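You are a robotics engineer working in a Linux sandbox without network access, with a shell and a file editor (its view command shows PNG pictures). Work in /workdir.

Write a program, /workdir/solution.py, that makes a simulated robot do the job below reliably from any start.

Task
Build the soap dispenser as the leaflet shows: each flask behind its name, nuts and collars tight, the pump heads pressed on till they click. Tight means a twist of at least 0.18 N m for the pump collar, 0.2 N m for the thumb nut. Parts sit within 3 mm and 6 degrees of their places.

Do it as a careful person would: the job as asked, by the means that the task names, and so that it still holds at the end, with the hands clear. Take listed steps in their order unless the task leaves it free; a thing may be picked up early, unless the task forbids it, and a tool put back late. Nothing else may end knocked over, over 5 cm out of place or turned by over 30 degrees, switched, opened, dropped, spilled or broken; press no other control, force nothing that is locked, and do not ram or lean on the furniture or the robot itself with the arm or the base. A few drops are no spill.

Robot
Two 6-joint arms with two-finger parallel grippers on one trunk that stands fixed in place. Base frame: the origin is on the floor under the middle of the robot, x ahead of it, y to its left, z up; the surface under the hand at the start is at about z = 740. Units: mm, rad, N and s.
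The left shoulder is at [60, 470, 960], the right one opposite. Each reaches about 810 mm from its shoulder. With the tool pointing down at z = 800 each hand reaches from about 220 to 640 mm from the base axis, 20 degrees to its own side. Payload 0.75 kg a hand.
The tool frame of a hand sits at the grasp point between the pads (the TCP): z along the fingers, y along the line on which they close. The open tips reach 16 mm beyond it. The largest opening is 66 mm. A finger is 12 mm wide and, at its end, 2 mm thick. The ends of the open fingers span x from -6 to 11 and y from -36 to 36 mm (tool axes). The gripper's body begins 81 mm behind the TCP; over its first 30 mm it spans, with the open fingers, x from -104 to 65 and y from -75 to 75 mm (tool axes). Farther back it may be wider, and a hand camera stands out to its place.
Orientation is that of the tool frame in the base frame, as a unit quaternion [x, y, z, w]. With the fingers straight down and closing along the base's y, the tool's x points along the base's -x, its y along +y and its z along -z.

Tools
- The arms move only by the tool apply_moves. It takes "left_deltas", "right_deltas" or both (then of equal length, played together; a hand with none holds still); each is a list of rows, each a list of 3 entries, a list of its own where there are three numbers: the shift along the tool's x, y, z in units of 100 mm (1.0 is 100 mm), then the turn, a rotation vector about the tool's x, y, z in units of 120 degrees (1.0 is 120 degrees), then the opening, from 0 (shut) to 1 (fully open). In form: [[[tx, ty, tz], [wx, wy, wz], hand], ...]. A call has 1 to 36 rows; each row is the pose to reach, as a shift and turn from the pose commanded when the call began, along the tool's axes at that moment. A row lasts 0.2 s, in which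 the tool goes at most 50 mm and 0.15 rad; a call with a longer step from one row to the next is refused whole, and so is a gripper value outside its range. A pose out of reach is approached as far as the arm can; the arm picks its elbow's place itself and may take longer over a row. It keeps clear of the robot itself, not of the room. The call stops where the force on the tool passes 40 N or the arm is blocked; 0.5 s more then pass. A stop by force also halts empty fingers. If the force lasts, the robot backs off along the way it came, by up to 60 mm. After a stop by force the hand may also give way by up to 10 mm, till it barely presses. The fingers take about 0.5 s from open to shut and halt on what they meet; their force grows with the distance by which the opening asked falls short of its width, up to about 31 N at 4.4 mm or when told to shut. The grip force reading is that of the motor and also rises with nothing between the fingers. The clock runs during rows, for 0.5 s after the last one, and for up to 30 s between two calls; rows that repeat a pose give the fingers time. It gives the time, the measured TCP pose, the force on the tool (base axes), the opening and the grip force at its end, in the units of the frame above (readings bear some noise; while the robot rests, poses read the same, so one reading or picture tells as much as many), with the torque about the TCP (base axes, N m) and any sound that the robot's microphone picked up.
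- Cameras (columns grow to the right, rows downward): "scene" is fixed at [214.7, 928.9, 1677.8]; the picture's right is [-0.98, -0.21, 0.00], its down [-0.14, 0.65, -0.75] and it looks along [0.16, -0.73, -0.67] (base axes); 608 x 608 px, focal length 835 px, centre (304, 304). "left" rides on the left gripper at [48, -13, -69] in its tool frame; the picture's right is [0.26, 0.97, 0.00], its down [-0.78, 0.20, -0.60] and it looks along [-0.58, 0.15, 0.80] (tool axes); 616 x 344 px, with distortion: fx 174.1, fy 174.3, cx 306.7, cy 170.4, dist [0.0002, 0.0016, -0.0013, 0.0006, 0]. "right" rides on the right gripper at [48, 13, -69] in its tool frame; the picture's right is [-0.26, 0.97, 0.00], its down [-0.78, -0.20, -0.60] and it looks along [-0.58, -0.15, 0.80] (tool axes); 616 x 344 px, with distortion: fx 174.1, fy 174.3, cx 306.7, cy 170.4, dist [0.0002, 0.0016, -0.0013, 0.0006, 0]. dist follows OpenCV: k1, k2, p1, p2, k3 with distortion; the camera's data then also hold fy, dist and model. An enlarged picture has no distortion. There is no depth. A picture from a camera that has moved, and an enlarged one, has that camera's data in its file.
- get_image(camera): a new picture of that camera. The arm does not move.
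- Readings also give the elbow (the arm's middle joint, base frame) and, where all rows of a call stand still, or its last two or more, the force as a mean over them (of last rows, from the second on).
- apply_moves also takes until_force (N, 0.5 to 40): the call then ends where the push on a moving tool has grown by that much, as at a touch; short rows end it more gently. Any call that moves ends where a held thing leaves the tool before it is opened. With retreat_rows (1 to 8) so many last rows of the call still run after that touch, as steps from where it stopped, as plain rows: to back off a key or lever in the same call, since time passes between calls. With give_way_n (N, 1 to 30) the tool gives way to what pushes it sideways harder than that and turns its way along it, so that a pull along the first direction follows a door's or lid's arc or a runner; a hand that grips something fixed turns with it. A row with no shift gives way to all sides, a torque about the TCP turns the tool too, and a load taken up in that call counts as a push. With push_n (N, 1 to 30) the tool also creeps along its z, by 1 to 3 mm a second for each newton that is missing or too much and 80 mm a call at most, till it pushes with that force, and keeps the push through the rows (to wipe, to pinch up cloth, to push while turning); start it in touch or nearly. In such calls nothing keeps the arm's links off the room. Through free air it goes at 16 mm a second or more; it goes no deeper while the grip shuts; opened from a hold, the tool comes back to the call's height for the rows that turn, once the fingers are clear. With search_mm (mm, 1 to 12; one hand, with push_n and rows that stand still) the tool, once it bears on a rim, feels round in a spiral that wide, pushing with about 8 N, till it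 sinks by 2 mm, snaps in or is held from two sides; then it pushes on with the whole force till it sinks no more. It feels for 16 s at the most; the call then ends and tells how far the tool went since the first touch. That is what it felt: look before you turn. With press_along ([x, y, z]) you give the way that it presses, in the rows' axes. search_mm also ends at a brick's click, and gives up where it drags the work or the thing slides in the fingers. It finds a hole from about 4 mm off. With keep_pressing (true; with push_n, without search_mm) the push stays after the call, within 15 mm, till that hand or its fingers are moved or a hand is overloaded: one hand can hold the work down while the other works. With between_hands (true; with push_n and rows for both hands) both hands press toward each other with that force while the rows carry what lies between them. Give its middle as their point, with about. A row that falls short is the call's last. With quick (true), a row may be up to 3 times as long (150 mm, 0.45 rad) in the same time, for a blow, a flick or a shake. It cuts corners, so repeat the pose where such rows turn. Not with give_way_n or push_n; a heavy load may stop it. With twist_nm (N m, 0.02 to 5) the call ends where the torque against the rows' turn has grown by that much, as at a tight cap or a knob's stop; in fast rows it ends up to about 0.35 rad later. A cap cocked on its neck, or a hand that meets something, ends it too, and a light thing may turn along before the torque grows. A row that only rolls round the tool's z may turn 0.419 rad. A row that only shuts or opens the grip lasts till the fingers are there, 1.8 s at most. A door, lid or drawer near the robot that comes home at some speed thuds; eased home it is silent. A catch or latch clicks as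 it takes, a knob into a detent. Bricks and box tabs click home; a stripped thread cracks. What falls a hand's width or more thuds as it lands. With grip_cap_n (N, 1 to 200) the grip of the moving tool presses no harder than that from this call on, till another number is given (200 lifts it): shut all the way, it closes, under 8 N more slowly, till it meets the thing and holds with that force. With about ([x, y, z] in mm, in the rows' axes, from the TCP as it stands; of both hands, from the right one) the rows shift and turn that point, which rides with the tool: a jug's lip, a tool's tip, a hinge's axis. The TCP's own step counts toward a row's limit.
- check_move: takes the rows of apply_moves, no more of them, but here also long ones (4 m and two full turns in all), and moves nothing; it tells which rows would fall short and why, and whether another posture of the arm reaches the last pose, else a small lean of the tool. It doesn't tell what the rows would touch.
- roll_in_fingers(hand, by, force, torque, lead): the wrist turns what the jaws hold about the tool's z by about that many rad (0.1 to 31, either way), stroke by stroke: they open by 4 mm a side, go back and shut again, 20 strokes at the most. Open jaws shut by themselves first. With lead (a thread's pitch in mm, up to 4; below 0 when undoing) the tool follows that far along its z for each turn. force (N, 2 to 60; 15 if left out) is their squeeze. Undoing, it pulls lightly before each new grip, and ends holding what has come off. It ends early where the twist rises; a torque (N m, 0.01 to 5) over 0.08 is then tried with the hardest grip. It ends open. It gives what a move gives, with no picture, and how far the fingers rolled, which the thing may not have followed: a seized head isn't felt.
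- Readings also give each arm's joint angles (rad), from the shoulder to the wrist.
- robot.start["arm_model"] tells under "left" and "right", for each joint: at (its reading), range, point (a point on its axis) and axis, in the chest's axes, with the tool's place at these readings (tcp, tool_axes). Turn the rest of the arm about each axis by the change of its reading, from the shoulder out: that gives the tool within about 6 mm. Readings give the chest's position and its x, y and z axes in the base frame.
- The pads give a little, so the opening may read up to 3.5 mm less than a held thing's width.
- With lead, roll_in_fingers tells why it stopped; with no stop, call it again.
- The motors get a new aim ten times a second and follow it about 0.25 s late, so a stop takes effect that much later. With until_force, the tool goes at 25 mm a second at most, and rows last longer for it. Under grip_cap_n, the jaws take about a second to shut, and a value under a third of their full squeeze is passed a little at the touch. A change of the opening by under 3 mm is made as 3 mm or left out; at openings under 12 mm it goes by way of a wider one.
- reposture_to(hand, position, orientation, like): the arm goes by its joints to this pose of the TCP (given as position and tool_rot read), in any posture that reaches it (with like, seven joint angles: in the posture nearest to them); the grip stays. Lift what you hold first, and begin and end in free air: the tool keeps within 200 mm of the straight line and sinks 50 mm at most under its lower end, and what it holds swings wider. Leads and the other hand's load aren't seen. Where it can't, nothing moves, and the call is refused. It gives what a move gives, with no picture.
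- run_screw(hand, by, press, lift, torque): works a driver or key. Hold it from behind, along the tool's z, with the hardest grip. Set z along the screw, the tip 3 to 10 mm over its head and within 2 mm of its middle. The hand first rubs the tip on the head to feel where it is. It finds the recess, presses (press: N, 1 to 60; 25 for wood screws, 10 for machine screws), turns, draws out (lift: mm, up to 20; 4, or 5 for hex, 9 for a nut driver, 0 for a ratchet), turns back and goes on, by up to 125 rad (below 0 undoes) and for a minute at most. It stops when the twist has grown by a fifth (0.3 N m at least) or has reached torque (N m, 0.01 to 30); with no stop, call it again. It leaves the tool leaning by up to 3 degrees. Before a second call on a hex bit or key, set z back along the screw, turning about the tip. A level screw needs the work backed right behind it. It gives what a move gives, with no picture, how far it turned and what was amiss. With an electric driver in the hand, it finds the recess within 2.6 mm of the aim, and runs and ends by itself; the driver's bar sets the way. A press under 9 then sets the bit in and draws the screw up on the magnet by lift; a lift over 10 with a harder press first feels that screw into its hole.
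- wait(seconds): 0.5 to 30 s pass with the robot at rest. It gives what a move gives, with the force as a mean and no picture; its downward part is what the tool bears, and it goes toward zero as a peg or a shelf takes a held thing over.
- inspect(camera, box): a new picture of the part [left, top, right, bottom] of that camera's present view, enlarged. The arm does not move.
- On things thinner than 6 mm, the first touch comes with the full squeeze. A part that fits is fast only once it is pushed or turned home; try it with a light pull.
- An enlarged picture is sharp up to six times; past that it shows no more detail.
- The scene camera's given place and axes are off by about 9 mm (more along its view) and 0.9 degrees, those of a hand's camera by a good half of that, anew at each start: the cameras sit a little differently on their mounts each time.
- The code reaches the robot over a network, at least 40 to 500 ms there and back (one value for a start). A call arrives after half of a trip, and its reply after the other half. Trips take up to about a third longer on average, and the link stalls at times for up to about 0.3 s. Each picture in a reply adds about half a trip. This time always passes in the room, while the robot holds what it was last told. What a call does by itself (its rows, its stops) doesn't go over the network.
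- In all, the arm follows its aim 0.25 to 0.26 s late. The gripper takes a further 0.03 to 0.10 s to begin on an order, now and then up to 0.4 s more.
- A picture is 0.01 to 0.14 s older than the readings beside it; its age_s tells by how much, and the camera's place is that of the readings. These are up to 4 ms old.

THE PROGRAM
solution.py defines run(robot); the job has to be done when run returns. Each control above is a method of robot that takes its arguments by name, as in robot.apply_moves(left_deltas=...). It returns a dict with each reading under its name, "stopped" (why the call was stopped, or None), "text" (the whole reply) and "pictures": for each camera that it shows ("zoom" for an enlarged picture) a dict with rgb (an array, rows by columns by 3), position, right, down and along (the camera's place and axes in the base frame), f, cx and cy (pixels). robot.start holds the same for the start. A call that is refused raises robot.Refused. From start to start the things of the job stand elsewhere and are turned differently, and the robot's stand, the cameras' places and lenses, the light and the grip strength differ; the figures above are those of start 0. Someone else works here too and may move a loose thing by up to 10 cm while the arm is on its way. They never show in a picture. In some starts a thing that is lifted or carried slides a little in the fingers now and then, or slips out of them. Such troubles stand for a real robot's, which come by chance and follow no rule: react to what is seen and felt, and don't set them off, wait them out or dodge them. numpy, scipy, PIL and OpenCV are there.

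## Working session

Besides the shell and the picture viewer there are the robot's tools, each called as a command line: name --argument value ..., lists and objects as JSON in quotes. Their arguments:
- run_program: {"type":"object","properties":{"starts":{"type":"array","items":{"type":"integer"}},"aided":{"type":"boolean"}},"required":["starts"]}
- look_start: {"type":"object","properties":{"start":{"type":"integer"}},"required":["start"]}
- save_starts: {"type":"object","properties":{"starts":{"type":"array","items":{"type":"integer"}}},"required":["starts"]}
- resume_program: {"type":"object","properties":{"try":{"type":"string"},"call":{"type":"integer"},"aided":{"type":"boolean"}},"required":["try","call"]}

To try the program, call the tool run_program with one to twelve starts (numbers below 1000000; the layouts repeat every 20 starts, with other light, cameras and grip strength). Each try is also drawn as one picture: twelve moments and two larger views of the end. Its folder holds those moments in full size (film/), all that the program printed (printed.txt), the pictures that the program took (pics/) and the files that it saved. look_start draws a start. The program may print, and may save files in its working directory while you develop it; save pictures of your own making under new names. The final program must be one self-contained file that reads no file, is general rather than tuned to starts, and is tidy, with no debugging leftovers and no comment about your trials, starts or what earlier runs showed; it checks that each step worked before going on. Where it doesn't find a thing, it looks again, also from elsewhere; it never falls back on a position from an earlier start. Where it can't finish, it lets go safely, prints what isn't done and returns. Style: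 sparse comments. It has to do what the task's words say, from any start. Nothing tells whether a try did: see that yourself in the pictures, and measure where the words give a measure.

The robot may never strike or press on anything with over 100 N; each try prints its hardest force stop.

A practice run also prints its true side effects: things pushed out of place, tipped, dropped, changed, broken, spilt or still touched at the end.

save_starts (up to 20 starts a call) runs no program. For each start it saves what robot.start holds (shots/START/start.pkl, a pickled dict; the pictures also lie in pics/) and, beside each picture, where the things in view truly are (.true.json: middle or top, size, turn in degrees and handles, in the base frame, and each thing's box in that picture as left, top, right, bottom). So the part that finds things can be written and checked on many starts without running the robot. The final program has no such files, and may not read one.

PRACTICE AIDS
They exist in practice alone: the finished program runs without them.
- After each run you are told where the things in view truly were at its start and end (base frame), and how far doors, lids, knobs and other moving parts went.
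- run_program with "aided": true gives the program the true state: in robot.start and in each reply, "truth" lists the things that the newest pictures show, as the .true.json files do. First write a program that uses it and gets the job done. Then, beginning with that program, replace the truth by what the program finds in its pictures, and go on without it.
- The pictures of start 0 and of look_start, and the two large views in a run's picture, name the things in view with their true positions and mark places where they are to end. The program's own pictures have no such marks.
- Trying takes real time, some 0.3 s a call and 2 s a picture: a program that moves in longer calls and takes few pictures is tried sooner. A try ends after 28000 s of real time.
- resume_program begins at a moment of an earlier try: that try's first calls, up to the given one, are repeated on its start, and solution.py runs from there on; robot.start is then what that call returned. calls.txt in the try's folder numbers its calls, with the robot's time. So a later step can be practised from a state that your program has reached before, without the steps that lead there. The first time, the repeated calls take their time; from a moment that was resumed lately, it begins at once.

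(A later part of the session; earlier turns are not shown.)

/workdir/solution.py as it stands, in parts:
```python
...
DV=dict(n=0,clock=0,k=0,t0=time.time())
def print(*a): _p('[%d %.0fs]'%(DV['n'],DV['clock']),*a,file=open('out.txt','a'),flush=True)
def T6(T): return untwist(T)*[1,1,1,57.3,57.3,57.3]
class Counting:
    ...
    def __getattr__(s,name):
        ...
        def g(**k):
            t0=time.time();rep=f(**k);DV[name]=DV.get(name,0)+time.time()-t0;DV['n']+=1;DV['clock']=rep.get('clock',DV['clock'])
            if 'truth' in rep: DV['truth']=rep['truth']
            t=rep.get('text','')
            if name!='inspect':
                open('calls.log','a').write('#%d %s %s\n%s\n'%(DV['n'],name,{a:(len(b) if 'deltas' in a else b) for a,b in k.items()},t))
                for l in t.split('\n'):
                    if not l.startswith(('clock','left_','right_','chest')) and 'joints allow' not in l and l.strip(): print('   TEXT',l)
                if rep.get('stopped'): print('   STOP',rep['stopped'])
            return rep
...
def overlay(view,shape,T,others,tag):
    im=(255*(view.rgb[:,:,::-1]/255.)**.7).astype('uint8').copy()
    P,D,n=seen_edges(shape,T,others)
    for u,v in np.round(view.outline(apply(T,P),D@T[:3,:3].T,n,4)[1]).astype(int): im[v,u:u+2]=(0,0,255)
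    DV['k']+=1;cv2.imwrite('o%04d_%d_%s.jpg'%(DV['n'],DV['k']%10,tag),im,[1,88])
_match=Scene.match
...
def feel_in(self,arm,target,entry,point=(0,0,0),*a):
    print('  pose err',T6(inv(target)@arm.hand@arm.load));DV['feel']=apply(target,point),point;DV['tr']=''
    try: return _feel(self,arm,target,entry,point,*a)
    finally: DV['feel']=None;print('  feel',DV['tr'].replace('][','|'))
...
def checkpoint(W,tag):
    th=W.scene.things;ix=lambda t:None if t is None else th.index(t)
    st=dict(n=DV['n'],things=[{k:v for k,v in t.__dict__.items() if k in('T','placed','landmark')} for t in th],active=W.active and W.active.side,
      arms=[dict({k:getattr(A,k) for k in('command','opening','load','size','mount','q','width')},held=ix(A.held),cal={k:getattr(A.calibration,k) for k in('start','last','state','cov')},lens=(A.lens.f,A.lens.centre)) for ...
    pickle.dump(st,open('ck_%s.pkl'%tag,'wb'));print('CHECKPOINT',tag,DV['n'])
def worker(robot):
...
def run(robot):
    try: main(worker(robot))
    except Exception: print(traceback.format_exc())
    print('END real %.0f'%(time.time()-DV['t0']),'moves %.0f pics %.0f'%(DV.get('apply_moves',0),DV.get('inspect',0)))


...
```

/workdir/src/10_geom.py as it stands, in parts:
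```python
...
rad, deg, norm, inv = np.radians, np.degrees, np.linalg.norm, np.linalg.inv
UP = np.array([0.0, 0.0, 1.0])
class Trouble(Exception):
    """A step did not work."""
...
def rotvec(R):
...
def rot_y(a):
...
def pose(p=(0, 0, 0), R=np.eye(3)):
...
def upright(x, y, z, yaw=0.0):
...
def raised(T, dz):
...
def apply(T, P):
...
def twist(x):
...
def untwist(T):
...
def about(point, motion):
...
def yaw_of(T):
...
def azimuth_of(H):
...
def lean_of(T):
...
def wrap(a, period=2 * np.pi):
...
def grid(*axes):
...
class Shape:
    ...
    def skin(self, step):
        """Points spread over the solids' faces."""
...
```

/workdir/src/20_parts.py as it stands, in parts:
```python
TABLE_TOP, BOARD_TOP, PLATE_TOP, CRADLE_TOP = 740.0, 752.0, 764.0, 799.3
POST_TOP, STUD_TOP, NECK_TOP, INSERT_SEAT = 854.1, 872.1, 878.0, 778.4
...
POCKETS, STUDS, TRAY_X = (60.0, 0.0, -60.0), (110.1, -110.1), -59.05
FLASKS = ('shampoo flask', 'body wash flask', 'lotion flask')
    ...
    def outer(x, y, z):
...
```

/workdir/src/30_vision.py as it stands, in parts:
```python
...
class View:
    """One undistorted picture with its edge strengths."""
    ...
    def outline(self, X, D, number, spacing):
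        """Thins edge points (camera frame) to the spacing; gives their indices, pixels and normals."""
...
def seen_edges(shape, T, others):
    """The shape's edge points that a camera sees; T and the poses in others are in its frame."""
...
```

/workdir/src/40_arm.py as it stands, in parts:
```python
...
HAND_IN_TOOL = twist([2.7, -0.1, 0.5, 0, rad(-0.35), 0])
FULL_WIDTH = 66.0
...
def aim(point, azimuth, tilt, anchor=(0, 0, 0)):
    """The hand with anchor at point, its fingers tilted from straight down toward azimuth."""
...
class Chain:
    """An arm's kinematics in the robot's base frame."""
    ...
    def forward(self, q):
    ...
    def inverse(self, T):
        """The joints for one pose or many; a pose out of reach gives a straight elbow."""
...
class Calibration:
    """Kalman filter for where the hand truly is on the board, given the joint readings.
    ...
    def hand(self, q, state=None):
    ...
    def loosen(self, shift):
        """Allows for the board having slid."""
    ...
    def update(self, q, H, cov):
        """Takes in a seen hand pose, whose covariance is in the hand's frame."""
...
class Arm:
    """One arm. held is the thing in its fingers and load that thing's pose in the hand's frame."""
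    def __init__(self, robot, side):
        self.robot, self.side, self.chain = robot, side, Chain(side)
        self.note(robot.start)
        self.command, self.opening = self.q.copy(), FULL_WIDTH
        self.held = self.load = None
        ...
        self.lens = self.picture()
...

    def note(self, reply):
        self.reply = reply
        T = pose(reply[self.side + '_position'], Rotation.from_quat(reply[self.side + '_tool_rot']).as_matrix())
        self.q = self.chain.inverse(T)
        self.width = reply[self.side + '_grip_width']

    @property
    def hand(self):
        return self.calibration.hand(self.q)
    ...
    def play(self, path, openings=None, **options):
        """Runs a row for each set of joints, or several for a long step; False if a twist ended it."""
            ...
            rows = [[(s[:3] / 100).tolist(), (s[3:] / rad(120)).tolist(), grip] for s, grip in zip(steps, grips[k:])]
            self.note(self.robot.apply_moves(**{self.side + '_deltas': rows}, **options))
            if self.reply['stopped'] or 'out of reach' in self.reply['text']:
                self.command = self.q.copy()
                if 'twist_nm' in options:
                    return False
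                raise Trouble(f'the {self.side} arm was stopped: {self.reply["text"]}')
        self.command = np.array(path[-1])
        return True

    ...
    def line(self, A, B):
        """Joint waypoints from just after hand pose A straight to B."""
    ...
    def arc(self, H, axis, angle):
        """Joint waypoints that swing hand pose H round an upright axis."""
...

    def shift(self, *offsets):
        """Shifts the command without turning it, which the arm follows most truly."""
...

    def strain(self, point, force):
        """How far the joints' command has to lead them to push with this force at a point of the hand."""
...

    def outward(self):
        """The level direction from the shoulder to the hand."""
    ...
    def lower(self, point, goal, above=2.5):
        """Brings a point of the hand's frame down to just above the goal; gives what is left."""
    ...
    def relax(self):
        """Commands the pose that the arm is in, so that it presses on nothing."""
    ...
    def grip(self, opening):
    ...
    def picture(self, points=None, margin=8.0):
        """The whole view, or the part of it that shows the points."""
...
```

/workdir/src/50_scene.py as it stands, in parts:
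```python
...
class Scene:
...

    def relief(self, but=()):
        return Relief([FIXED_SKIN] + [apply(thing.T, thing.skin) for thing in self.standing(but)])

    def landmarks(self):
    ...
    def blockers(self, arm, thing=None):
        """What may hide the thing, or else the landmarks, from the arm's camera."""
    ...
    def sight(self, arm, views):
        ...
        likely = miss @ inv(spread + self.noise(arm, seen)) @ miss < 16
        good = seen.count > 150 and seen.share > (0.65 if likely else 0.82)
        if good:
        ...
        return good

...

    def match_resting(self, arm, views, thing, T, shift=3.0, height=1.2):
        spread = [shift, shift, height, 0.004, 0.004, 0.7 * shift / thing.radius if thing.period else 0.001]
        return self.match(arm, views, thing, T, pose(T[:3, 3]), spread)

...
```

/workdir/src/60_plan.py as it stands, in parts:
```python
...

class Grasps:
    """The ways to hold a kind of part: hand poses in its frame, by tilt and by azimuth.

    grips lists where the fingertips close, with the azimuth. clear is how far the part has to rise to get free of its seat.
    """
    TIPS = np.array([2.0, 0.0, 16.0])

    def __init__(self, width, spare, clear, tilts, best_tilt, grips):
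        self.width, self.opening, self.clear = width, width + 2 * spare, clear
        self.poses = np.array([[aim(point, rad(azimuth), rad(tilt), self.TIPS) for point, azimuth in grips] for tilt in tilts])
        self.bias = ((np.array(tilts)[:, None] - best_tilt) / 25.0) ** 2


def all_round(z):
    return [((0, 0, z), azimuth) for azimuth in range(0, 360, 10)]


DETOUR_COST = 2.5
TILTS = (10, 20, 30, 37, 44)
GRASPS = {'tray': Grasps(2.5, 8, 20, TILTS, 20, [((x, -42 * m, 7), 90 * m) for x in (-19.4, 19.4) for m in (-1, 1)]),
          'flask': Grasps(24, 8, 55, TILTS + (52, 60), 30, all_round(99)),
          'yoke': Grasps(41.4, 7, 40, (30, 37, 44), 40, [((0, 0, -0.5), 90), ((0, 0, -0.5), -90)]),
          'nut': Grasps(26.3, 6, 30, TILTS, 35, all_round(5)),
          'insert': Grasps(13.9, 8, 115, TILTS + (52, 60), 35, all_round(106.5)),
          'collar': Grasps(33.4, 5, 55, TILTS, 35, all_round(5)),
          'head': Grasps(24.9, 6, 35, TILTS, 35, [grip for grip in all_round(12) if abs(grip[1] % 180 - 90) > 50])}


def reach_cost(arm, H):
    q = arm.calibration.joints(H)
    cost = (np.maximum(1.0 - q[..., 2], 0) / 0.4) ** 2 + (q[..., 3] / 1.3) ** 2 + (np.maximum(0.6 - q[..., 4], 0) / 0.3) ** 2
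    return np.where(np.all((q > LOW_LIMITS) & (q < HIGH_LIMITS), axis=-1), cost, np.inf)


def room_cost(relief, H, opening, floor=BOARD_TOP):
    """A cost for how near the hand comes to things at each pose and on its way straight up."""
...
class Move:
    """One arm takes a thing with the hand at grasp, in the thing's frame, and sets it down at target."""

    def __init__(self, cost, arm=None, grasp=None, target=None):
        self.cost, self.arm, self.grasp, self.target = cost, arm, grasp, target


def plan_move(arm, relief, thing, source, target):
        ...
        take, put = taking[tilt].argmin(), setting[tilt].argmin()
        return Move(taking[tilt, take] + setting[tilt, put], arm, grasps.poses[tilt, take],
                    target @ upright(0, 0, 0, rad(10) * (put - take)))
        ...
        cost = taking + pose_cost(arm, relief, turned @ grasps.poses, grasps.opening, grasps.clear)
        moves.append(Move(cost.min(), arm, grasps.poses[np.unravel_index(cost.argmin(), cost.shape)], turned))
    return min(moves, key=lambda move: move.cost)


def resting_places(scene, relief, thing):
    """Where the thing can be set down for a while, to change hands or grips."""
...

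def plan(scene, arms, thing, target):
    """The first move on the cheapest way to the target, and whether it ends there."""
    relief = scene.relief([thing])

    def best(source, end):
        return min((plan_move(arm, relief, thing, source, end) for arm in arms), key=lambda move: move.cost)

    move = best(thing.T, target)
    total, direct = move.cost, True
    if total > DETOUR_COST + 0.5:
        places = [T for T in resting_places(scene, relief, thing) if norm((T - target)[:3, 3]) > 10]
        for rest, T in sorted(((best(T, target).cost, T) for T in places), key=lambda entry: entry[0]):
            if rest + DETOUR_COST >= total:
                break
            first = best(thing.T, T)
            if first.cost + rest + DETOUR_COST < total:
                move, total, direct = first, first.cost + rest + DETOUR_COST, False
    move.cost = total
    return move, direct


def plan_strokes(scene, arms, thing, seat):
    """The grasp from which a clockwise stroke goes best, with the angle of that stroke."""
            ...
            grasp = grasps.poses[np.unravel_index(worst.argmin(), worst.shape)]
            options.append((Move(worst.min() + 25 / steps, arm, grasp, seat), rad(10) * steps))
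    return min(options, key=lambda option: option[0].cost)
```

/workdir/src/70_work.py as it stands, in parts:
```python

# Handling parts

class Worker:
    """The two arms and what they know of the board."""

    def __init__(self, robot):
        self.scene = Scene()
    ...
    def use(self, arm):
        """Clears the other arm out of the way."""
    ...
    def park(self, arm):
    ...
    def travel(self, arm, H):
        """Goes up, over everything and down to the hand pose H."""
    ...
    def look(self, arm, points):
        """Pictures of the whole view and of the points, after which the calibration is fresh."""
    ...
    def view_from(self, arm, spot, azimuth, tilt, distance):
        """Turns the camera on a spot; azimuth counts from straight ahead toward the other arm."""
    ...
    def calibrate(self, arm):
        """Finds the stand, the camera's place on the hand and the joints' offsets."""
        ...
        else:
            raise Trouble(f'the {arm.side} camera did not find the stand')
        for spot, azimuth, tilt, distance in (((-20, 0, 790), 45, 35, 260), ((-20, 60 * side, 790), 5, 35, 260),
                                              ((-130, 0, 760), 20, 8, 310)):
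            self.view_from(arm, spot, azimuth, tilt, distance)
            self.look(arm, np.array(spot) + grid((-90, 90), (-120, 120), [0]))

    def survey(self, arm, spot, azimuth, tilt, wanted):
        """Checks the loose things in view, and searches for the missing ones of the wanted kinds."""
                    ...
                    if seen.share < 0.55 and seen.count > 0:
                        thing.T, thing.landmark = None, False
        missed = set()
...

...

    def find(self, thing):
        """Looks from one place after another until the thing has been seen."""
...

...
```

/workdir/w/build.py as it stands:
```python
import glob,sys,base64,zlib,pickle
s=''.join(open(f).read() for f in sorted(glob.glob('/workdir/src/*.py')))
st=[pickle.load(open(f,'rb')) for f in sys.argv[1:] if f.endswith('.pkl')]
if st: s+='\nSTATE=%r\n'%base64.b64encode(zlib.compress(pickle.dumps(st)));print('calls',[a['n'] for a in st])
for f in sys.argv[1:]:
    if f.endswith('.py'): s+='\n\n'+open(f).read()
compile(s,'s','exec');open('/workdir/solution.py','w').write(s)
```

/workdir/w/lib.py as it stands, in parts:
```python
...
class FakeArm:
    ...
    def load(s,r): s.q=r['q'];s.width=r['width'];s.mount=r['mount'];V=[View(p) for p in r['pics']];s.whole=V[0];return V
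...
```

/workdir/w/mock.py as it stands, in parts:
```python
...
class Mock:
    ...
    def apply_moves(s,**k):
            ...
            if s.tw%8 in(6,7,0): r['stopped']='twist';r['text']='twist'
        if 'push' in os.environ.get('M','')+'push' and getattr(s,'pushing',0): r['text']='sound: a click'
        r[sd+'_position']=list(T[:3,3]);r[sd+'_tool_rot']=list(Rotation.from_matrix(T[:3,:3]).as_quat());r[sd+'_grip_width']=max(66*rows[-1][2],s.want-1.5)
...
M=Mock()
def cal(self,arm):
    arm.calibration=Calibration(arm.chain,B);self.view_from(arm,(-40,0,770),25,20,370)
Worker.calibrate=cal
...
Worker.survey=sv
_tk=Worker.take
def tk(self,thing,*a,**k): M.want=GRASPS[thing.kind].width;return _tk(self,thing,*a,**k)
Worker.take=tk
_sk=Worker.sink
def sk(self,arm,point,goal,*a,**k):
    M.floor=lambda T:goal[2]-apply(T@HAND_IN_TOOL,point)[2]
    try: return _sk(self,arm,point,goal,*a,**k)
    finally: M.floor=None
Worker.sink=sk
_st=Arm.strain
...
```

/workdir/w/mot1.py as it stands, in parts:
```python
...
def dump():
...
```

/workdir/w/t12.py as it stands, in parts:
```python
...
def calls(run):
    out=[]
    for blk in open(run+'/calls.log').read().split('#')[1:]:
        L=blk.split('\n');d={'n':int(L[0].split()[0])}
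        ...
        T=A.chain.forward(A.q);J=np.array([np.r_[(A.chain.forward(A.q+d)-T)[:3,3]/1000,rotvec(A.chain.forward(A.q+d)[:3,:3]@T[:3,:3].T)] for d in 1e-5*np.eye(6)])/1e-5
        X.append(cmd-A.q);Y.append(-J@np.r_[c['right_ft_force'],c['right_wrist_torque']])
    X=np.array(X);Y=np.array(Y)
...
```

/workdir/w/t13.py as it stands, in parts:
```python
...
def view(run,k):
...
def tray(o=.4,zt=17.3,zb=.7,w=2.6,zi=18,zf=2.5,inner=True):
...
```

```bash
cd /workdir && python3 - <<'E'
s=open('src/40_arm.py').read()
a=s.index('    def shift(');b=s.index('    def strain(')
s=s[:a]+'''    def nudge(self, *motions):
        """Moves the command by each motion in turn; the arm follows such small steps most truly."""
        base, T = self.calibration.base(self.calibration.state), self.chain.forward(self.command)
        self.play([self.chain.inverse(inv(base) @ motion @ base @ T) for motion in motions])

    def shift(self, *offsets):
        self.nudge(*map(pose, offsets))

    def turn_to(self, H, point, down=0.0):
        """Turns the hand about the upright through a point of its frame until it heads like H."""
        for _ in range(5):
            miss = rotvec(H[:3, :3] @ self.hand[:3, :3].T)[2]
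            if abs(miss) < rad(0.3):
                break
            self.nudge(about(apply(self.hand, point), upright(0, 0, -down, miss)))

'''+s[b:]
s=s.replace('''        self.robot, self.side, self.chain = robot, side, Chain(side)
        self.note''','''        self.robot, self.side, self.chain = robot, side, Chain(side)
        self.clicked = False
        self.note''')
s=s.replace('''        self.width = reply[self.side + '_grip_width']
''','''        self.width = reply[self.side + '_grip_width']
        self.clicked |= any('snap' in line or 'click' in line for line in reply['text'].split('\\n') if line.startswith('heard'))
''')
open('src/40_arm.py','w').write(s)

s=open('src/60_plan.py').read()
a=s.index('class Grasps');b=s.index('def reach_cost')
s=s[:a]+'''class Grasps:
    """How a kind of part is handled.

    grips lists where the fingertips close on it, with the azimuth; poses are the hand's, by tilt and grip.
    Heights count from its seat: it is free at clear, meets a rim at entry and may be let go below slack.
    """
    TIPS = np.array([2.0, 0.0, 16.0])

    def __init__(self, grips, width, spare, clear, entry, slack, tilts=(10, 20, 30, 37, 44), best_tilt=35):
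        self.width, self.opening, self.least = width, width + 2 * spare, max(width - 4.5, 0.8)
        self.clear, self.entry, self.slack = clear, entry, slack
        self.poses = np.array([[aim(point, rad(azimuth), rad(tilt), self.TIPS) for point, azimuth in grips] for tilt in tilts])
        self.bias = ((np.array(tilts)[:, None] - best_tilt) / 25.0) ** 2


def all_round(z):
    return [((0, 0, z), azimuth) for azimuth in range(0, 360, 10)]


DETOUR_COST = 2.5
STEEP = (10, 20, 30, 37, 44, 52, 60)
GRASPS = {
    'tray': Grasps([((x, -42 * m, 7), 90 * m) for x in (-19.8, 19.8) for m in (-1, 1)],
                   width=2.5, spare=8, clear=20, entry=4.3, slack=2.6, best_tilt=20),
    'flask': Grasps(all_round(99), width=24, spare=8, clear=52, entry=35.3, slack=5, tilts=STEEP, best_tilt=30),
    'yoke': Grasps([((0, 0, -0.5), 90), ((0, 0, -0.5), -90)],
                   width=41.4, spare=7, clear=40, entry=24, slack=4.5, tilts=(30, 37, 44), best_tilt=40),
    'nut': Grasps(all_round(6), width=26.3, spare=6, clear=24, entry=7.1, slack=3),
    'insert': Grasps(all_round(106.5), width=13.9, spare=8, clear=115, entry=36, slack=5, tilts=STEEP),
    'collar': Grasps(all_round(6), width=33.4, spare=5, clear=32, entry=11, slack=2.8),
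    'head': Grasps([grip for grip in all_round(12) if abs(grip[1] % 180 - 90) > 50],
                   width=24.9, spare=6, clear=28, entry=10.4, slack=2.8)}


'''+s[b:]
s=s.replace('''    """One arm takes a thing with the hand at grasp, in the thing's frame, and sets it down at target."""

    def __init__(self, cost, arm=None, grasp=None, target=None):
        self.cost, self.arm, self.grasp, self.target = cost, arm, grasp, target
''','''    """One arm takes a thing with the hand at grasp, in the thing's frame, and sets it down at target."""

    def __init__(self, cost, thing=None, arm=None, grasp=None, target=None):
        self.cost, self.thing, self.arm, self.grasp, self.target = cost, thing, arm, grasp, target
        self.direct = True
''')
s=s.replace('setting[tilt, put], arm,','setting[tilt, put], thing, arm,').replace('Move(cost.min(), arm,','Move(cost.min(), thing, arm,').replace('25 / steps, arm,','25 / steps, thing, arm,')
a=s.index('def plan(scene');b=s.index('def plan_strokes')
s=s[:a]+'''def plan(scene, arms, thing, target):
    """The first move on the cheapest way to the target."""
    relief = scene.relief([thing])

    def best(source, end):
        return min((plan_move(arm, relief, thing, source, end) for arm in arms), key=lambda move: move.cost)

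    move = best(thing.T, target)
    if move.cost > DETOUR_COST + 0.5:
        places = [T for T in resting_places(scene, relief, thing) if norm((T - target)[:3, 3]) > 10]
        for rest, T in sorted(((best(T, target).cost + DETOUR_COST, T) for T in places), key=lambda entry: entry[0]):
            if rest >= move.cost:
                break
            first = best(thing.T, T)
            first.cost, first.direct = first.cost + rest, False
            move = min(move, first, key=lambda option: option.cost)
    return move


'''+s[b:]
open('src/60_plan.py','w').write(s)

s=open('src/50_scene.py').read()
s=s.replace('''    def relief(self, but=()):''','''    def loose(self, name):
        return [thing for thing in self.things if thing.name == name and not thing.placed]

    def relief(self, but=()):''')
s=s.replace("good = seen.count > 150 and seen.share > (0.65 if likely else 0.82)","good = seen.count > 80 and seen.share > 0.62 if likely else seen.count > 150 and seen.share > 0.82")
s=s.replace('''    def match_resting(self, arm, views, thing, T, shift=3.0, height=1.2):
        spread = [shift, shift, height, 0.004, 0.004, 0.7 * shift / thing.radius if thing.period else 0.001]
        return self.match(arm, views, thing, T, pose(T[:3, 3]), spread)''','''    def match_resting(self, arm, views, thing, T, shift=3.0, height=1.2, lean=0.004):
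        turn = 0.15 if thing.kind == 'head' else 0.7 * shift / thing.radius if thing.period else 0.001
        return self.match(arm, views, thing, T, pose(T[:3, 3]), [shift, shift, height, lean, lean, turn])''')
open('src/50_scene.py','w').write(s)

s=open('src/70_work.py').read()
a=s.index('    def find(')
s=s[:a]+'''    def find(self, name):
        """Looks from one place after another until loose things of this name have been seen."""
        wanted = self.scene.loose(name)
        kind = wanted[0].kind
        near = [(arm, (-130, -240 * arm.chain.sign, 760), 10, 8) for arm in self.arms]
        far = [(arm, (-20, -245 * arm.chain.sign, 790), 10, 18) for arm in self.arms]
        middle = [(arm, (-150, -30 * arm.chain.sign, 760), 25, 10) for arm in self.arms]
        aslant = [(arm, (-60, -280 * arm.chain.sign, 770), 50, 10) for arm in self.arms]
        places = (far + near if kind in ('flask', 'insert') else near + far) + middle + aslant
        known = [thing.T[:2, 3] for thing in wanted if thing.T is not None]
        if known:
            places.sort(key=lambda place: norm(place[1][:2] - np.mean(known, axis=0)))
        else:
            places.sort(key=lambda place: (place[0] is self.left) != (kind in LEFT_KINDS))
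        for arm, spot, azimuth, tilt in places:
            self.survey(arm, spot, azimuth, tilt, (LEFT_KINDS if arm is self.left else RIGHT_KINDS) + (kind,))
            found = [thing for thing in wanted if thing.T is not None]
            if found:
                return found
        raise Trouble(f'no {name} was found')

    def reach_for(self, move):
        """Brings the open fingers round the thing."""
        arm, thing, grasps = move.arm, move.thing, GRASPS[move.thing.kind]
        self.use(arm)
        arm.opening = grasps.opening
        over = min(thing.skin[:, 2].max() - apply(move.grasp, Grasps.TIPS)[2] + 6, 25)
        self.travel(arm, raised(thing.T @ move.grasp, over + 32))
        for close in (False, True):
            views = self.look(arm, apply(thing.T, thing.skin))
            seen = self.scene.match_resting(arm, views, thing, thing.T, 2.0 if close else 3.0)
            if seen.share < 0.6 or seen.count < 40:
                thing.T, thing.landmark = None, False
                raise Trouble(f'the {thing.name} is not where it was')
            thing.T = seen.T if lean_of(thing.T) > 0.03 else upright(*seen.T[:3, 3], yaw_of(seen.T))
            if not close:
                arm.move(arm.line(arm.hand, raised(thing.T @ move.grasp, over)), 10)
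        arm.lower(Grasps.TIPS, apply(thing.T @ move.grasp, Grasps.TIPS), 1.0)

    @staticmethod
    def clasp(arm, thing):
        grasps = GRASPS[thing.kind]
        arm.grip(0)
        if not grasps.least < arm.width < grasps.width + 1.5:
            arm.grip(grasps.opening)
            raise Trouble(f'the fingers missed the {thing.name}')

    def take(self, move):
        arm, thing = move.arm, move.thing
        self.reach_for(move)
        miss = inv(arm.hand) @ thing.T @ move.grasp
        self.clasp(arm, thing)
        centred = pose(apply(miss, Grasps.TIPS) * (1, 0, 1), rot_y(rotvec(miss[:3, :3])[1])) @ pose(-Grasps.TIPS)
        arm.held, arm.load, arm.clicked = thing, centred @ inv(move.grasp), False
        thing.T, thing.landmark = None, False

    def check_load(self, arm):
        """Sees how the thing sits in the fingers, where it may have slid."""
        thing = arm.held
        views = self.look(arm, apply(arm.hand @ arm.load, thing.skin))
        side = np.array([0.3, 0.004]) if thing.kind == 'tray' else np.array([1, 0.02])
        fits = []
        for shift, turn in ((2, 0.05), (6, 0.2)):
            spread = [shift, side[0], shift, side[1], turn, side[1]]
            fits.append(self.scene.match(arm, views, thing, arm.hand @ arm.load, arm.hand @ pose(Grasps.TIPS), spread))
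            if fits[0].share > 0.72:
                break
        seen = max(fits, key=lambda seen: seen.share)
        if seen.share < 0.5:
            raise Trouble(f'the {thing.name} has slipped')
        arm.load = inv(arm.hand) @ seen.T

    def hover(self, arm, target):
        """Takes the held thing over the target and lines it up."""
        height = GRASPS[arm.held.kind].clear
        self.travel(arm, raised(target @ inv(arm.load), height + 14))
        self.check_load(arm)
        arm.move(arm.line(arm.hand, raised(target @ inv(arm.load), height)), 8)
        self.check_load(arm)
        if arm.held.period:
            arm.turn_to(target @ inv(arm.load), Grasps.TIPS, 1.5)

    @staticmethod
    def sink(arm, point, goal, entry, patience):
        """Lowers a point of the hand toward the goal until it goes no further; gives its height."""
        error, idle = apply(arm.hand, point) - goal, 0.0
        for _ in range(40):
            down = np.clip(0.5 * error[2], 2.2, 7) if error[2] < entry - 8 else 2.2
            arm.shift(np.r_[-0.65 * error[:2], -down])
            before, error = error, apply(arm.hand, point) - goal
            idle = idle + down if before[2] - error[2] < 0.2 * down else 0.0
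            if idle > (4 if error[2] < 2 else patience) or error[2] < -3:
                break
        return error[2]

    @staticmethod
    def wiggle(arm, point):
        """Slides a blocked thing round in widening loops; tells whether it has dropped."""
        start, out = apply(arm.hand, point), arm.outward()
        across, offset = np.cross(UP, out), np.zeros(3)
        for k, size in enumerate((3, 4, 5, 6, 7, 8, 9.5, 11)):
            angles = np.linspace(0, 3 * np.pi, 13)[1:] + k * np.pi
            loop = np.outer(size * np.cos(angles), across) + np.outer((0.8 + 0.3 * size) * np.sin(angles), out)
            arm.shift(*(loop - offset))
            offset, moved = loop[-1], apply(arm.hand, point) - start
            if moved[2] < -1.8 or abs(moved @ across) > 4:
                break
        arm.shift(-offset)
        return apply(arm.hand, point)[2] < start[2] - 1.8

    def feel_in(self, arm, target, entry):
        """Lowers the held thing by feel; tells whether it went home."""
        kind, slack = arm.held.kind, GRASPS[arm.held.kind].slack
        lead = apply(inv(arm.load), Grasps.TIPS) * (1, 1, 0) if kind == 'tray' else 70 * UP * (kind == 'insert')
        point, goal = apply(arm.load, lead), apply(target, lead)
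        # The tray goes in with its gripped corner well inside the rails and is then drawn against them.
        corner = np.sign(goal - target[:3, 3]) * (1, 1, 0) * (kind == 'tray' and entry > 0)
        arm.lower(point, goal - 1.2 * corner, entry + 3)
        height = self.sink(arm, point, goal - 1.2 * corner, entry, 4)
        for _ in range(4):
            if height < slack or not entry or not self.wiggle(arm, point):
                break
            height = self.sink(arm, point, goal - 1.2 * corner, entry, 11)
        if height < slack and corner.any():
            for _ in range(5):
                arm.shift(0.55 * (goal + 3 * corner - apply(arm.hand, point)) * (1, 1, 0) - 0.5 * UP)
        return height < slack

    def let_go(self, arm, thing):
        arm.relax()
        arm.grip(GRASPS[thing.kind].opening)
        if arm.held:
            arm.held, thing.T = None, arm.hand @ arm.load
        arm.move(arm.line(arm.hand, raised(arm.hand, 35)), 12)

    def set_down(self, move):
        arm, kind = move.arm, move.thing.kind
        for _ in range(3):
            self.hover(arm, move.target)
            if self.feel_in(arm, move.target, GRASPS[kind].entry if move.direct or kind == 'insert' else 0):
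                return True
        return False

    def sits(self, arm, thing, seat):
        """Looks where the thing has come to rest, if need be from a second place; tells whether that is the seat."""
        left = thing.T
        for afar in (False, True):
            if afar:
                self.view_from(arm, apply(seat, thing.middle), 25, 25, 170 + thing.radius)
            views = self.look(arm, np.vstack([apply(T, thing.skin) for T in (seat, left)]))
            seen = self.scene.match_resting(arm, views, thing, seat, 1.5, 1.0)
            if seen.share < 0.85:
                other = self.scene.match_resting(arm, views, thing, left, 3.0, 3.0, 0.06)
                seen = other if other.share > seen.share + 0.08 else seen
            thing.T = seen.T if seen.share > 0.55 and seen.count > 30 else None
            off = inv(seat) @ seen.T
            if thing.T is not None and np.abs(off[:2, 3]).max() < 2.6 and off[2, 3] < 2.6 and lean_of(off) < 0.04:
                thing.T = upright(*seen.T[:2, 3], seat[2, 3], yaw_of(seen.T))
                return True
        return False

    def back_off(self):
        """After a mishap: finds out whether the hand still holds anything, and lifts it."""
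        arm = self.active
        if arm.held:
            arm.grip(0)
            if arm.width < GRASPS[arm.held.kind].least:
                arm.held = None
        if not arm.held:
            arm.grip(min(max(arm.width + 10, arm.opening), FULL_WIDTH))
        arm.move(arm.line(arm.hand, raised(arm.hand, 35)), 12)

    def screw(self, thing, seat, turns):
        """Turns a nut or collar down, stroke by stroke, until it withstands the tightening twist."""
        move, stroke = plan_strokes(self.scene, self.arms, thing, seat)
        arm, grasps = move.arm, GRASPS[thing.kind]
        if arm is None or not np.isfinite(move.cost):
            raise Trouble(f'no hand can turn the {thing.name}')
        thing.T = pose(thing.T[:3, 3])
        self.reach_for(move)
        turned, snug = 0.0, False
        while turned < 2 * np.pi * turns:
            self.clasp(arm, thing)
            H, axis = thing.T @ move.grasp, thing.T[:3, 3]
            angle, rate_of_turn, limit = (min(stroke, 0.8), 0.05, TIGHT) if snug else (stroke, 0.14, SNUG)
            stopped = not arm.move(arm.arc(raised(H, -3), axis, -angle), turn=rate_of_turn, twist_nm=limit)
            if stopped and snug:
                break
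            angle = wrap(azimuth_of(H) - azimuth_of(arm.hand))
            turned, snug = turned + max(angle, 0.3), stopped
            if stopped:
                arm.relax()
            rows = [arm.command] + arm.rows(arm.arc(about(axis, upright(0, 0, 0, -angle)) @ H, axis, angle), turn=0.14)
            arm.play(rows, [grasps.opening] * len(rows))
            seen = self.scene.match_resting(arm, [arm.picture(apply(thing.T, thing.skin))], thing, thing.T, 1.0, 2.0)
            if seen.share > 0.6:
                thing.T = pose(seen.T[:3, 3])
        self.let_go(arm, thing)
        return turned < 2 * np.pi * turns

    @staticmethod
    def press(arm):
        """Presses the held head straight down, harder and harder until it clicks."""
        rest, push = arm.q + arm.lead(arm.q, np.zeros(6)), arm.strain(arm.load[:3, 3], -UP)
        for force in (8, 14, 19, 23, 27, 31, 35):
            if arm.clicked:
                break
            arm.play([rest + (force - 2) * push, rest + force * push])
        arm.play([rest + part * force * push for part in (0.7, 0.4, 0.1)])
        return arm.clicked
'''
s=s.replace('''# Handling parts
''','''# Handling parts

LEFT_KINDS, RIGHT_KINDS = ('tray', 'flask'), ('nut', 'head', 'collar')
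SNUG, TIGHT = 0.15, 0.28

''')
open('src/70_work.py','w').write(s)
open('src/80_job.py','w').write('''

# The job

NUT_START, NUT_SEAT, COLLAR_START, COLLAR_SEAT, HEAD_SEAT = 865.0, 859.1, 872.9, 866.9, 898.6
MIDDLE_FIRST = (1, 0, 2)


class Job(Worker):
    def __init__(self, robot):
        super().__init__(robot)
        self.mishaps = Trouble, robot.Refused
        self.seats = {}

    def persist(self, attempt, tries, failure):
        """Repeats an attempt until it succeeds."""
        troubled = False
        for _ in range(tries):
            try:
                if troubled:
                    self.back_off()
                troubled = False
                if attempt():
                    return
            except self.mishaps as mishap:
                troubled = True
                print('Trying again:', mishap)
        raise Trouble(failure)

    def put(self, name, seat):
        """Brings a loose part of this name to the seat; a head is pressed on as well."""
        move = None

        def attempt():
            nonlocal move
            if not self.active.held:
                choices = [move.thing] if move and move.thing.T is not None else self.find(name)
                move = min((plan(self.scene, self.arms, thing, seat) for thing in choices), key=lambda m: m.cost)
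                if not np.isfinite(move.cost):
                    move = None
                    raise Trouble(f'no hand can take the {name}')
                self.take(move)
            arm, thing = move.arm, move.thing
            home = self.set_down(move)
            fast = thing.kind != 'head' or move.direct and home and self.press(arm)
            self.let_go(arm, thing)
            return self.sits(arm, thing, move.target) and move.direct and fast

        self.persist(attempt, 8, f'the {name} did not go into its place')
        thing = move.thing
        thing.placed, thing.landmark = True, thing.kind in ('flask', 'yoke')
        self.seats[thing] = move.target
        return thing

    def tighten(self, thing, height, turns):
        seat = upright(*thing.T[:2, 3], height)

        def attempt():
            if thing.T is None:
                thing.T = seat
            tight = self.screw(thing, seat, turns + 2)
            for arm in self.arms:
                arm.calibration.loosen(1.0)
            return self.sits(self.active, thing, seat) and tight

        self.persist(attempt, 4, f'the {thing.name} did not get tight')
        self.seats[thing] = seat

    def point_spout(self, head):
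        """Turns a head that does not point over the tray."""
        seat = self.seats[head]

        def attempt():
            if head.T is None:
                head.T = seat
            elif abs(yaw_of(head.T)) < rad(2.5):
                return True
            relief = self.scene.relief([head])
            move = min((plan_move(arm, relief, head, head.T, seat) for arm in self.arms), key=lambda m: m.cost)
            self.reach_for(move)
            arm, aligned = move.arm, about(head.T[:3, 3], upright(0, 0, 0, -yaw_of(head.T))) @ move.arm.hand
            self.clasp(arm, head)
            arm.turn_to(aligned, Grasps.TIPS)
            self.let_go(arm, head)
            return self.sits(arm, head, seat) and abs(yaw_of(head.T)) < rad(3.5)

        self.persist(attempt, 3, 'a spout does not point over the tray')

    def placed(self, kind):
        """The parts of this kind on the stand, from left to right."""
        return sorted((thing for thing in self.seats if thing.kind == kind), key=lambda thing: -self.seats[thing][1, 3])

    def find_stand(self):
        for arm in (self.right, self.left):
            self.persist(lambda: self.calibrate(arm), 2, f'the {arm.side} camera did not find the stand')

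    def set_tray(self):
        self.put('tray', upright(TRAY_X, 0, PLATE_TOP))

    def set_flasks(self):
        for name, y in zip(FLASKS, POCKETS):
            self.put(name, upright(0, y, PLATE_TOP))

    def set_yoke(self):
        x, y = 0.7 * np.mean([flask.T[:2, 3] for flask in self.placed('flask')], axis=0)
        self.put('yoke', upright(x, y, POST_TOP))

    def screw_nuts(self):
        for y in STUDS:
            self.tighten(self.put('nut', upright(0, y, NUT_START)), NUT_SEAT, 6)

    def set_inserts(self):
        for flask in self.placed('flask'):
            self.put('insert', upright(*flask.T[:2, 3], INSERT_SEAT))

    def screw_collars(self):
        for k in MIDDLE_FIRST:
            necks = self.placed('flask')[k], self.placed('insert')[k]
            x, y = np.mean([thing.T[:2, 3] for thing in necks], axis=0)
            self.tighten(self.put('collar', upright(x, y, COLLAR_START)), COLLAR_SEAT, 3)

    def press_heads(self):
        for k in MIDDLE_FIRST:
            self.point_spout(self.put('head', upright(*self.placed('collar')[k].T[:2, 3], HEAD_SEAT)))

    def clear_hands(self):
        for arm in self.arms:
            self.park(arm)

    def steps(self):
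        return [('finding the stand', self.find_stand), ('the drip tray', self.set_tray), ('the flasks', self.set_flasks),
                ('the yoke', self.set_yoke), ('the thumb nuts', self.screw_nuts), ('the pump inserts', self.set_inserts),
                ('the collars', self.screw_collars), ('the pump heads', self.press_heads), ('clearing the hands', self.clear_hands)]
''')
s=open('src/70_work.py').read()
s=s.replace('''        else:
            raise Trouble(f'the {arm.side} camera did not find the stand')
''','''        else:
            return False
''')
s=s.replace('''            self.look(arm, np.array(spot) + grid((-90, 90), (-120, 120), [0]))
''','''            self.look(arm, np.array(spot) + grid((-90, 90), (-120, 120), [0]))
        return True
''')
open('src/70_work.py','w').write(s)
E
cat > w/dv.py <<'E'
# development layer: logging, overlays, checkpoints
import pickle,time,base64,zlib,traceback
np.set_printoptions(precision=1,suppress=True,linewidth=200)
_p=print
DV=dict(n=0,clock=0,k=0,t0=time.time())
def print(*a): _p('[%d %.0fs]'%(DV['n'],DV['clock']),*a,file=open('out.txt','a'),flush=True)
def T6(T): return untwist(T)*[1,1,1,57.3,57.3,57.3]
def v3(x): return ' '.join('%.1f'%a for a in x)
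class Counting:
    def __init__(s,r): s.r=r;s.start=r.start;s.Refused=r.Refused
    def __getattr__(s,name):
        f=getattr(s.r,name)
        def g(**k):
            t0=time.time();rep=f(**k);DV[name]=DV.get(name,0)+time.time()-t0;DV['n']+=1;DV['clock']=rep.get('clock',DV['clock'])
            if 'truth' in rep: DV['truth']=rep['truth']
            t=rep.get('text','')
            if name!='inspect':
                open('calls.log','a').write('#%d %s %s\n%s\n'%(DV['n'],name,{a:(len(b) if 'deltas' in a else b) for a,b in k.items()},t))
            for l in t.split('\n'):
                if 'heard' in l or name!='inspect' and not l.startswith(('clock','left_','right_','chest')) and 'joints allow' not in l and l.strip(): print('   TEXT',l[:150])
            return rep
        return g
def overlay(view,shape,T,others,tag):
    im=(255*(view.rgb[:,:,::-1]/255.)**.7).astype('uint8').copy()
    P,D,n=seen_edges(shape,T,others)
    for u,v in np.round(view.outline(apply(T,P),D@T[:3,:3].T,n,4)[1]).astype(int): im[v,u:u+2]=(0,0,255)
    DV['k']+=1;cv2.imwrite('o%04d_%d_%s.jpg'%(DV['n'],DV['k']%10,tag),im,[1,85])
_match=Scene.match
def match(self,arm,views,thing,T,frame,spread):
    seen=_match(self,arm,views,thing,T,frame,spread)
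    if not DV.get('survey') or len(views)==1:
        print('  match',thing.name,'%.2f/%d'%(seen.share,seen.count),v3(T6(inv(frame)@seen.T@inv(T)@frame)),'@',v3(T[:3,3]))
        overlay(views[-1],thing.shape,inv(arm.camera)@seen.T,self.blockers(arm,thing),thing.kind)
    return seen
Scene.match=match
_sight=Scene.sight;_noise=Scene.noise
def noise(arm,seen): DV['seen']=seen;return _noise(arm,seen)
Scene.noise=staticmethod(noise)
def sight(self,arm,views):
    H=arm.hand;g=_sight(self,arm,views);s=DV['seen']
    print('  sight',arm.side,g,'%.2f/%d'%(s.share,s.count),v3(apply(arm.hand,(0,0,30))-apply(H,(0,0,30))),'|',v3(T6(arm.hand@inv(H))[3:]))
    if not g: overlay(views[0],self.landmarks(),s.T,self.blockers(arm),'bad')
    return g
Scene.sight=sight
def trace(cls,name,before=None,after=None):
    f=getattr(cls,name);static=isinstance(cls.__dict__.get(name),staticmethod)
    def g(*a,**k):
        b=a if static else a[1:]
        if before: print(name,before(*b))
        r=f(*a,**k)
        if after: print(name,'->',r,after(*b))
        return r
    setattr(cls,name,staticmethod(g) if static else g)
def ft(A): return 'F %s T %s'%(v3(A.reply[A.side+'_ft_force']),A.reply[A.side+'_wrist_torque'])
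trace(Worker,'reach_for',lambda m:'%s %s cost %.1f direct %s tilt %.0f az %.0f at %s'%(m.thing.name,m.arm.side,m.cost,m.direct,deg(np.arccos(-m.grasp[2,2])),deg(azimuth_of(m.thing.T@m.grasp)),v3(m.thing.T[:3,3])),
      lambda m:v3(apply(m.arm.hand,Grasps.TIPS)-apply(m.thing.T@m.grasp,Grasps.TIPS)))
trace(Worker,'take',None,lambda m:'width %.1f'%m.arm.width)
trace(Worker,'sits',None,lambda A,th,seat:'%s %s'%(th.name,'lost' if th.T is None else v3(T6(inv(seat)@th.T))))
trace(Worker,'press',None,lambda A:v3(T6(A.hand@A.load))+' '+ft(A))
trace(Worker,'back_off',lambda:'')
trace(Worker,'screw',None,lambda th,*a:th.name)
trace(Job,'put',lambda name,seat:'%s %s ========'%(name,v3(seat[:3,3])))
_survey=Worker.survey
def survey(self,arm,spot,*a):
    print('survey',arm.side,spot);DV['survey']=1
    try: _survey(self,arm,spot,*a)
    finally: DV['survey']=0
Worker.survey=survey
_feel=Worker.feel_in;_shift=Arm.shift;_move=Arm.move
def shift(self,*a):
    _shift(self,*a)
    if DV.get('feel') is not None: DV['tr']+='|'+'w'*(len(a)>1)+v3(apply(self.hand,DV['feel'][1])-DV['feel'][0])
Arm.shift=shift
def move(self,*a,**k):
    a0=azimuth_of(self.hand);r=_move(self,*a,**k)
    if 'twist_nm' in k: print('  stroke',k['twist_nm'],r,'%.0f'%deg(wrap(a0-azimuth_of(self.hand))),'tips',v3(apply(self.hand,Grasps.TIPS)),ft(self),self.width)
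    return r
Arm.move=move
def feel_in(self,arm,target,entry):
    p=apply(inv(arm.load),Grasps.TIPS)*(1,1,0) if arm.held.kind=='tray' else 70*UP*(arm.held.kind=='insert')
    print('  pose err',v3(T6(inv(target)@arm.hand@arm.load)),'az %.0f'%deg(azimuth_of(arm.hand)));DV['feel']=apply(target,p),apply(arm.load,p);DV['tr']='';r=None
    try: r=_feel(self,arm,target,entry);return r
    finally: DV['feel']=None;print('  feel',arm.held.kind,r,DV['tr'],'rot',v3(T6(inv(target)@arm.hand@arm.load)[3:]))
Worker.feel_in=feel_in
def checkpoint(W,tag):
    th=W.scene.things;ix=lambda t:None if t is None else th.index(t)
    st=dict(n=DV['n'],things=[{k:v for k,v in t.__dict__.items() if k in('T','placed','landmark')} for t in th],active=W.active and W.active.side,seats={ix(t):T for t,T in W.seats.items()},tag=tag,
      arms=[dict({k:getattr(A,k) for k in('command','opening','load','size','mount','q','width','clicked')},held=ix(A.held),cal={k:getattr(A.calibration,k) for k in('start','last','state','cov')},lens=(A.lens.f,A.lens.centre)) for A in W.arms])
    pickle.dump(st,open('ck_%s.pkl'%tag,'wb'));print('CHECKPOINT',tag,DV['n'])
def worker(robot):
    robot=Counting(robot)
    if 'STATE' not in globals(): return Job(robot)
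    st=pickle.loads(zlib.decompress(base64.b64decode(STATE)))
    st=min(st,key=lambda s:sum(np.abs(Chain(sd).forward(a['q'])[:3,3]-robot.start[sd+'_position']).max() for sd,a in zip(('left','right'),s['arms'])))
    W=Job.__new__(Job);W.scene=Scene();DV['n']=st['n'];W.arms=[];W.mishaps=Trouble,robot.Refused;DV['tag']=st['tag']
    W.seats={W.scene.things[i]:T for i,T in st['seats'].items()}
    for t,d in zip(W.scene.things,st['things']): t.__dict__.update(d)
    for side,d in zip(('left','right'),st['arms']):
        A=Arm.__new__(Arm);A.robot,A.side,A.chain=robot,side,Chain(side);A.__dict__.update(d)
        A.held=None if d['held'] is None else W.scene.things[d['held']]
        A.calibration=Calibration(A.chain,np.eye(4));A.calibration.__dict__.update(d['cal'])
        A.lens=View.__new__(View);A.lens.f,A.lens.centre=d['lens'];A.reply=robot.start;W.arms.append(A)
    W.left,W.right=W.arms;W.active=st['active'] and getattr(W,st['active']);return W
def steps(W,skip=()):
    S=W.steps();names=[f.__name__ for _,f in S]
    for _,f in S[names.index(DV['tag'])+1 if 'tag' in DV else 0:]:
        if f.__name__ in skip: continue
        try: f()
        except Trouble as t:
            print('STEP FAILED',f.__name__,t)
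            if W.active.held: W.let_go(W.active,W.active.held)
        checkpoint(W,f.__name__)
def main(W): steps(W)
def run(robot):
    try: main(worker(robot))
    except Exception: print(traceback.format_exc())
    print('END real %.0f'%(time.time()-DV['t0']),'moves %.0f pics %.0f'%(DV.get('apply_moves',0),DV.get('inspect',0)))
E
python3 - <<'E'
s=open('/workdir/w/mock.py').read()
s=s.replace("self.view_from(arm,(-40,0,770),25,20,370)","self.view_from(arm,(-40,0,770),25,20,370);return True")
s=s.replace('''_tk=Worker.take
def tk(self,thing,*a,**k): M.want=GRASPS[thing.kind].width;return _tk(self,thing,*a,**k)
Worker.take=tk''','''_tk=Worker.reach_for
def tk(self,m): M.want=GRASPS[m.thing.kind].width;M.pushing=0;return _tk(self,m)
Worker.reach_for=tk''')
s=s.replace("def sk(self,arm,point,goal,*a,**k):","def sk(arm,point,goal,*a,**k):").replace("_sk(self,arm,","_sk(arm,").replace("Worker.sink=sk","Worker.sink=staticmethod(sk)")
s=s.replace("'sound: a click'","'heard: snap'").replace("M.floor=lambda T:goal[2]-apply(T@HAND_IN_TOOL,point)[2]","M.floor=lambda T:goal[2]-apply(T@HAND_IN_TOOL,point)[2]")
s=s.replace("    finally: M.floor=None","    finally: M.floor=None;M.cmd[arm.side]=arm.chain.forward(arm.q);arm.command=arm.q.copy()")
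open('/workdir/w/mock.py','w').write(s)
E
python3 -c "
import pickle;print(repr(pickle.load(open('/workdir/shots/0/start.pkl','rb')).get('text'))[:100])"
python3 w/build.py w/dv.py; python3 w/mock.py 1 3; grep -a "reach_for [a-z]\|FAILED\|Trying" /tmp/mock/out.txt | cut -c1-130
```

```text
'clock: 0.0\nleft_position: [340.0, 98.5, 1038.0]\nleft_tool_rot: [0.002, 1.0, 0.009, -0.006]\nleft_
[1001 1154s]    TEXT heard: snap
[1001 1154s] CHECKPOINT clear_hands 1001
[1001 1154s] END real 24 moves 0 pics 0
sim 1154 s, cpu 24 s
[7 15s] reach_for tray left cost 0.2 direct True tilt 10 az -135 at -192.2 222.3 752.0
[44 52s] reach_for shampoo flask left cost 0.1 direct True tilt 30 az -135 at -59.8 199.6 752.0
[84 91s] reach_for body wash flask left cost 0.2 direct True tilt 30 az -49 at 30.4 250.2 752.0
[124 127s] reach_for lotion flask left cost 0.1 direct True tilt 30 az 137 at -59.3 289.6 752.0
[165 172s] reach_for yoke left cost 3.1 direct True tilt 37 az 90 at -205.3 0.0 764.0
[204 217s] reach_for nut left cost 0.2 direct True tilt 30 az -87 at -225.9 -195.4 752.0
[236 249s] reach_for nut left cost 2.6 direct True tilt 30 az -0 at 0.0 110.1 865.0
[279 325s] reach_for nut right cost 0.0 direct True tilt 37 az -110 at -206.6 -269.1 752.0
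[310 356s] reach_for nut right cost 4.2 direct True tilt 44 az 90 at 0.0 -110.1 865.0
[357 427s] reach_for insert right cost 4.2 direct False tilt 52 az -10 at 34.9 -190.3 753.7
[402 465s] reach_for insert left cost 0.2 direct True tilt 37 az -40 at 0.0 -60.0 778.4
[450 516s] reach_for insert right cost 3.1 direct True tilt 60 az 100 at 34.9 -300.4 753.7
[497 561s] reach_for insert right cost 1.5 direct True tilt 52 az -20 at 34.9 -245.4 753.7
[543 603s] reach_for collar left cost 1.1 direct True tilt 37 az -30 at -51.1 -180.3 752.0
[578 637s] reach_for collar left cost 4.3 direct True tilt 20 az 10 at 0.0 0.0 872.9
[628 715s] reach_for collar right cost 3.3 direct False tilt 37 az -60 at -50.9 -306.4 752.0
[659 744s] reach_for collar left cost 0.5 direct True tilt 30 az 110 at -190.0 40.0 752.0
[694 782s] reach_for collar left cost 3.4 direct True tilt 30 az 10 at 0.0 60.0 872.9
[743 866s] reach_for collar right cost 1.2 direct True tilt 44 az -30 at -51.0 -243.3 752.0
[777 895s] reach_for collar right cost 7.4 direct True tilt 44 az 70 at 0.0 -60.0 872.9
[825 955s] reach_for head left cost 0.1 direct True tilt 30 az -30 at -120.6 -179.7 752.0
[864 998s] reach_for head right cost 3.0 direct False tilt 30 az -170 at -121.4 -305.8 752.0
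[894 1029s] reach_for head left cost 0.4 direct True tilt 20 az -145 at -140.0 -40.0 752.0
[933 1077s] reach_for head right cost 3.1 direct False tilt 30 az 170 at -121.5 -242.8 752.0
[963 1107s] reach_for head left cost 0.3 direct True tilt 30 az -165 at -190.0 -40.0 752.0
```

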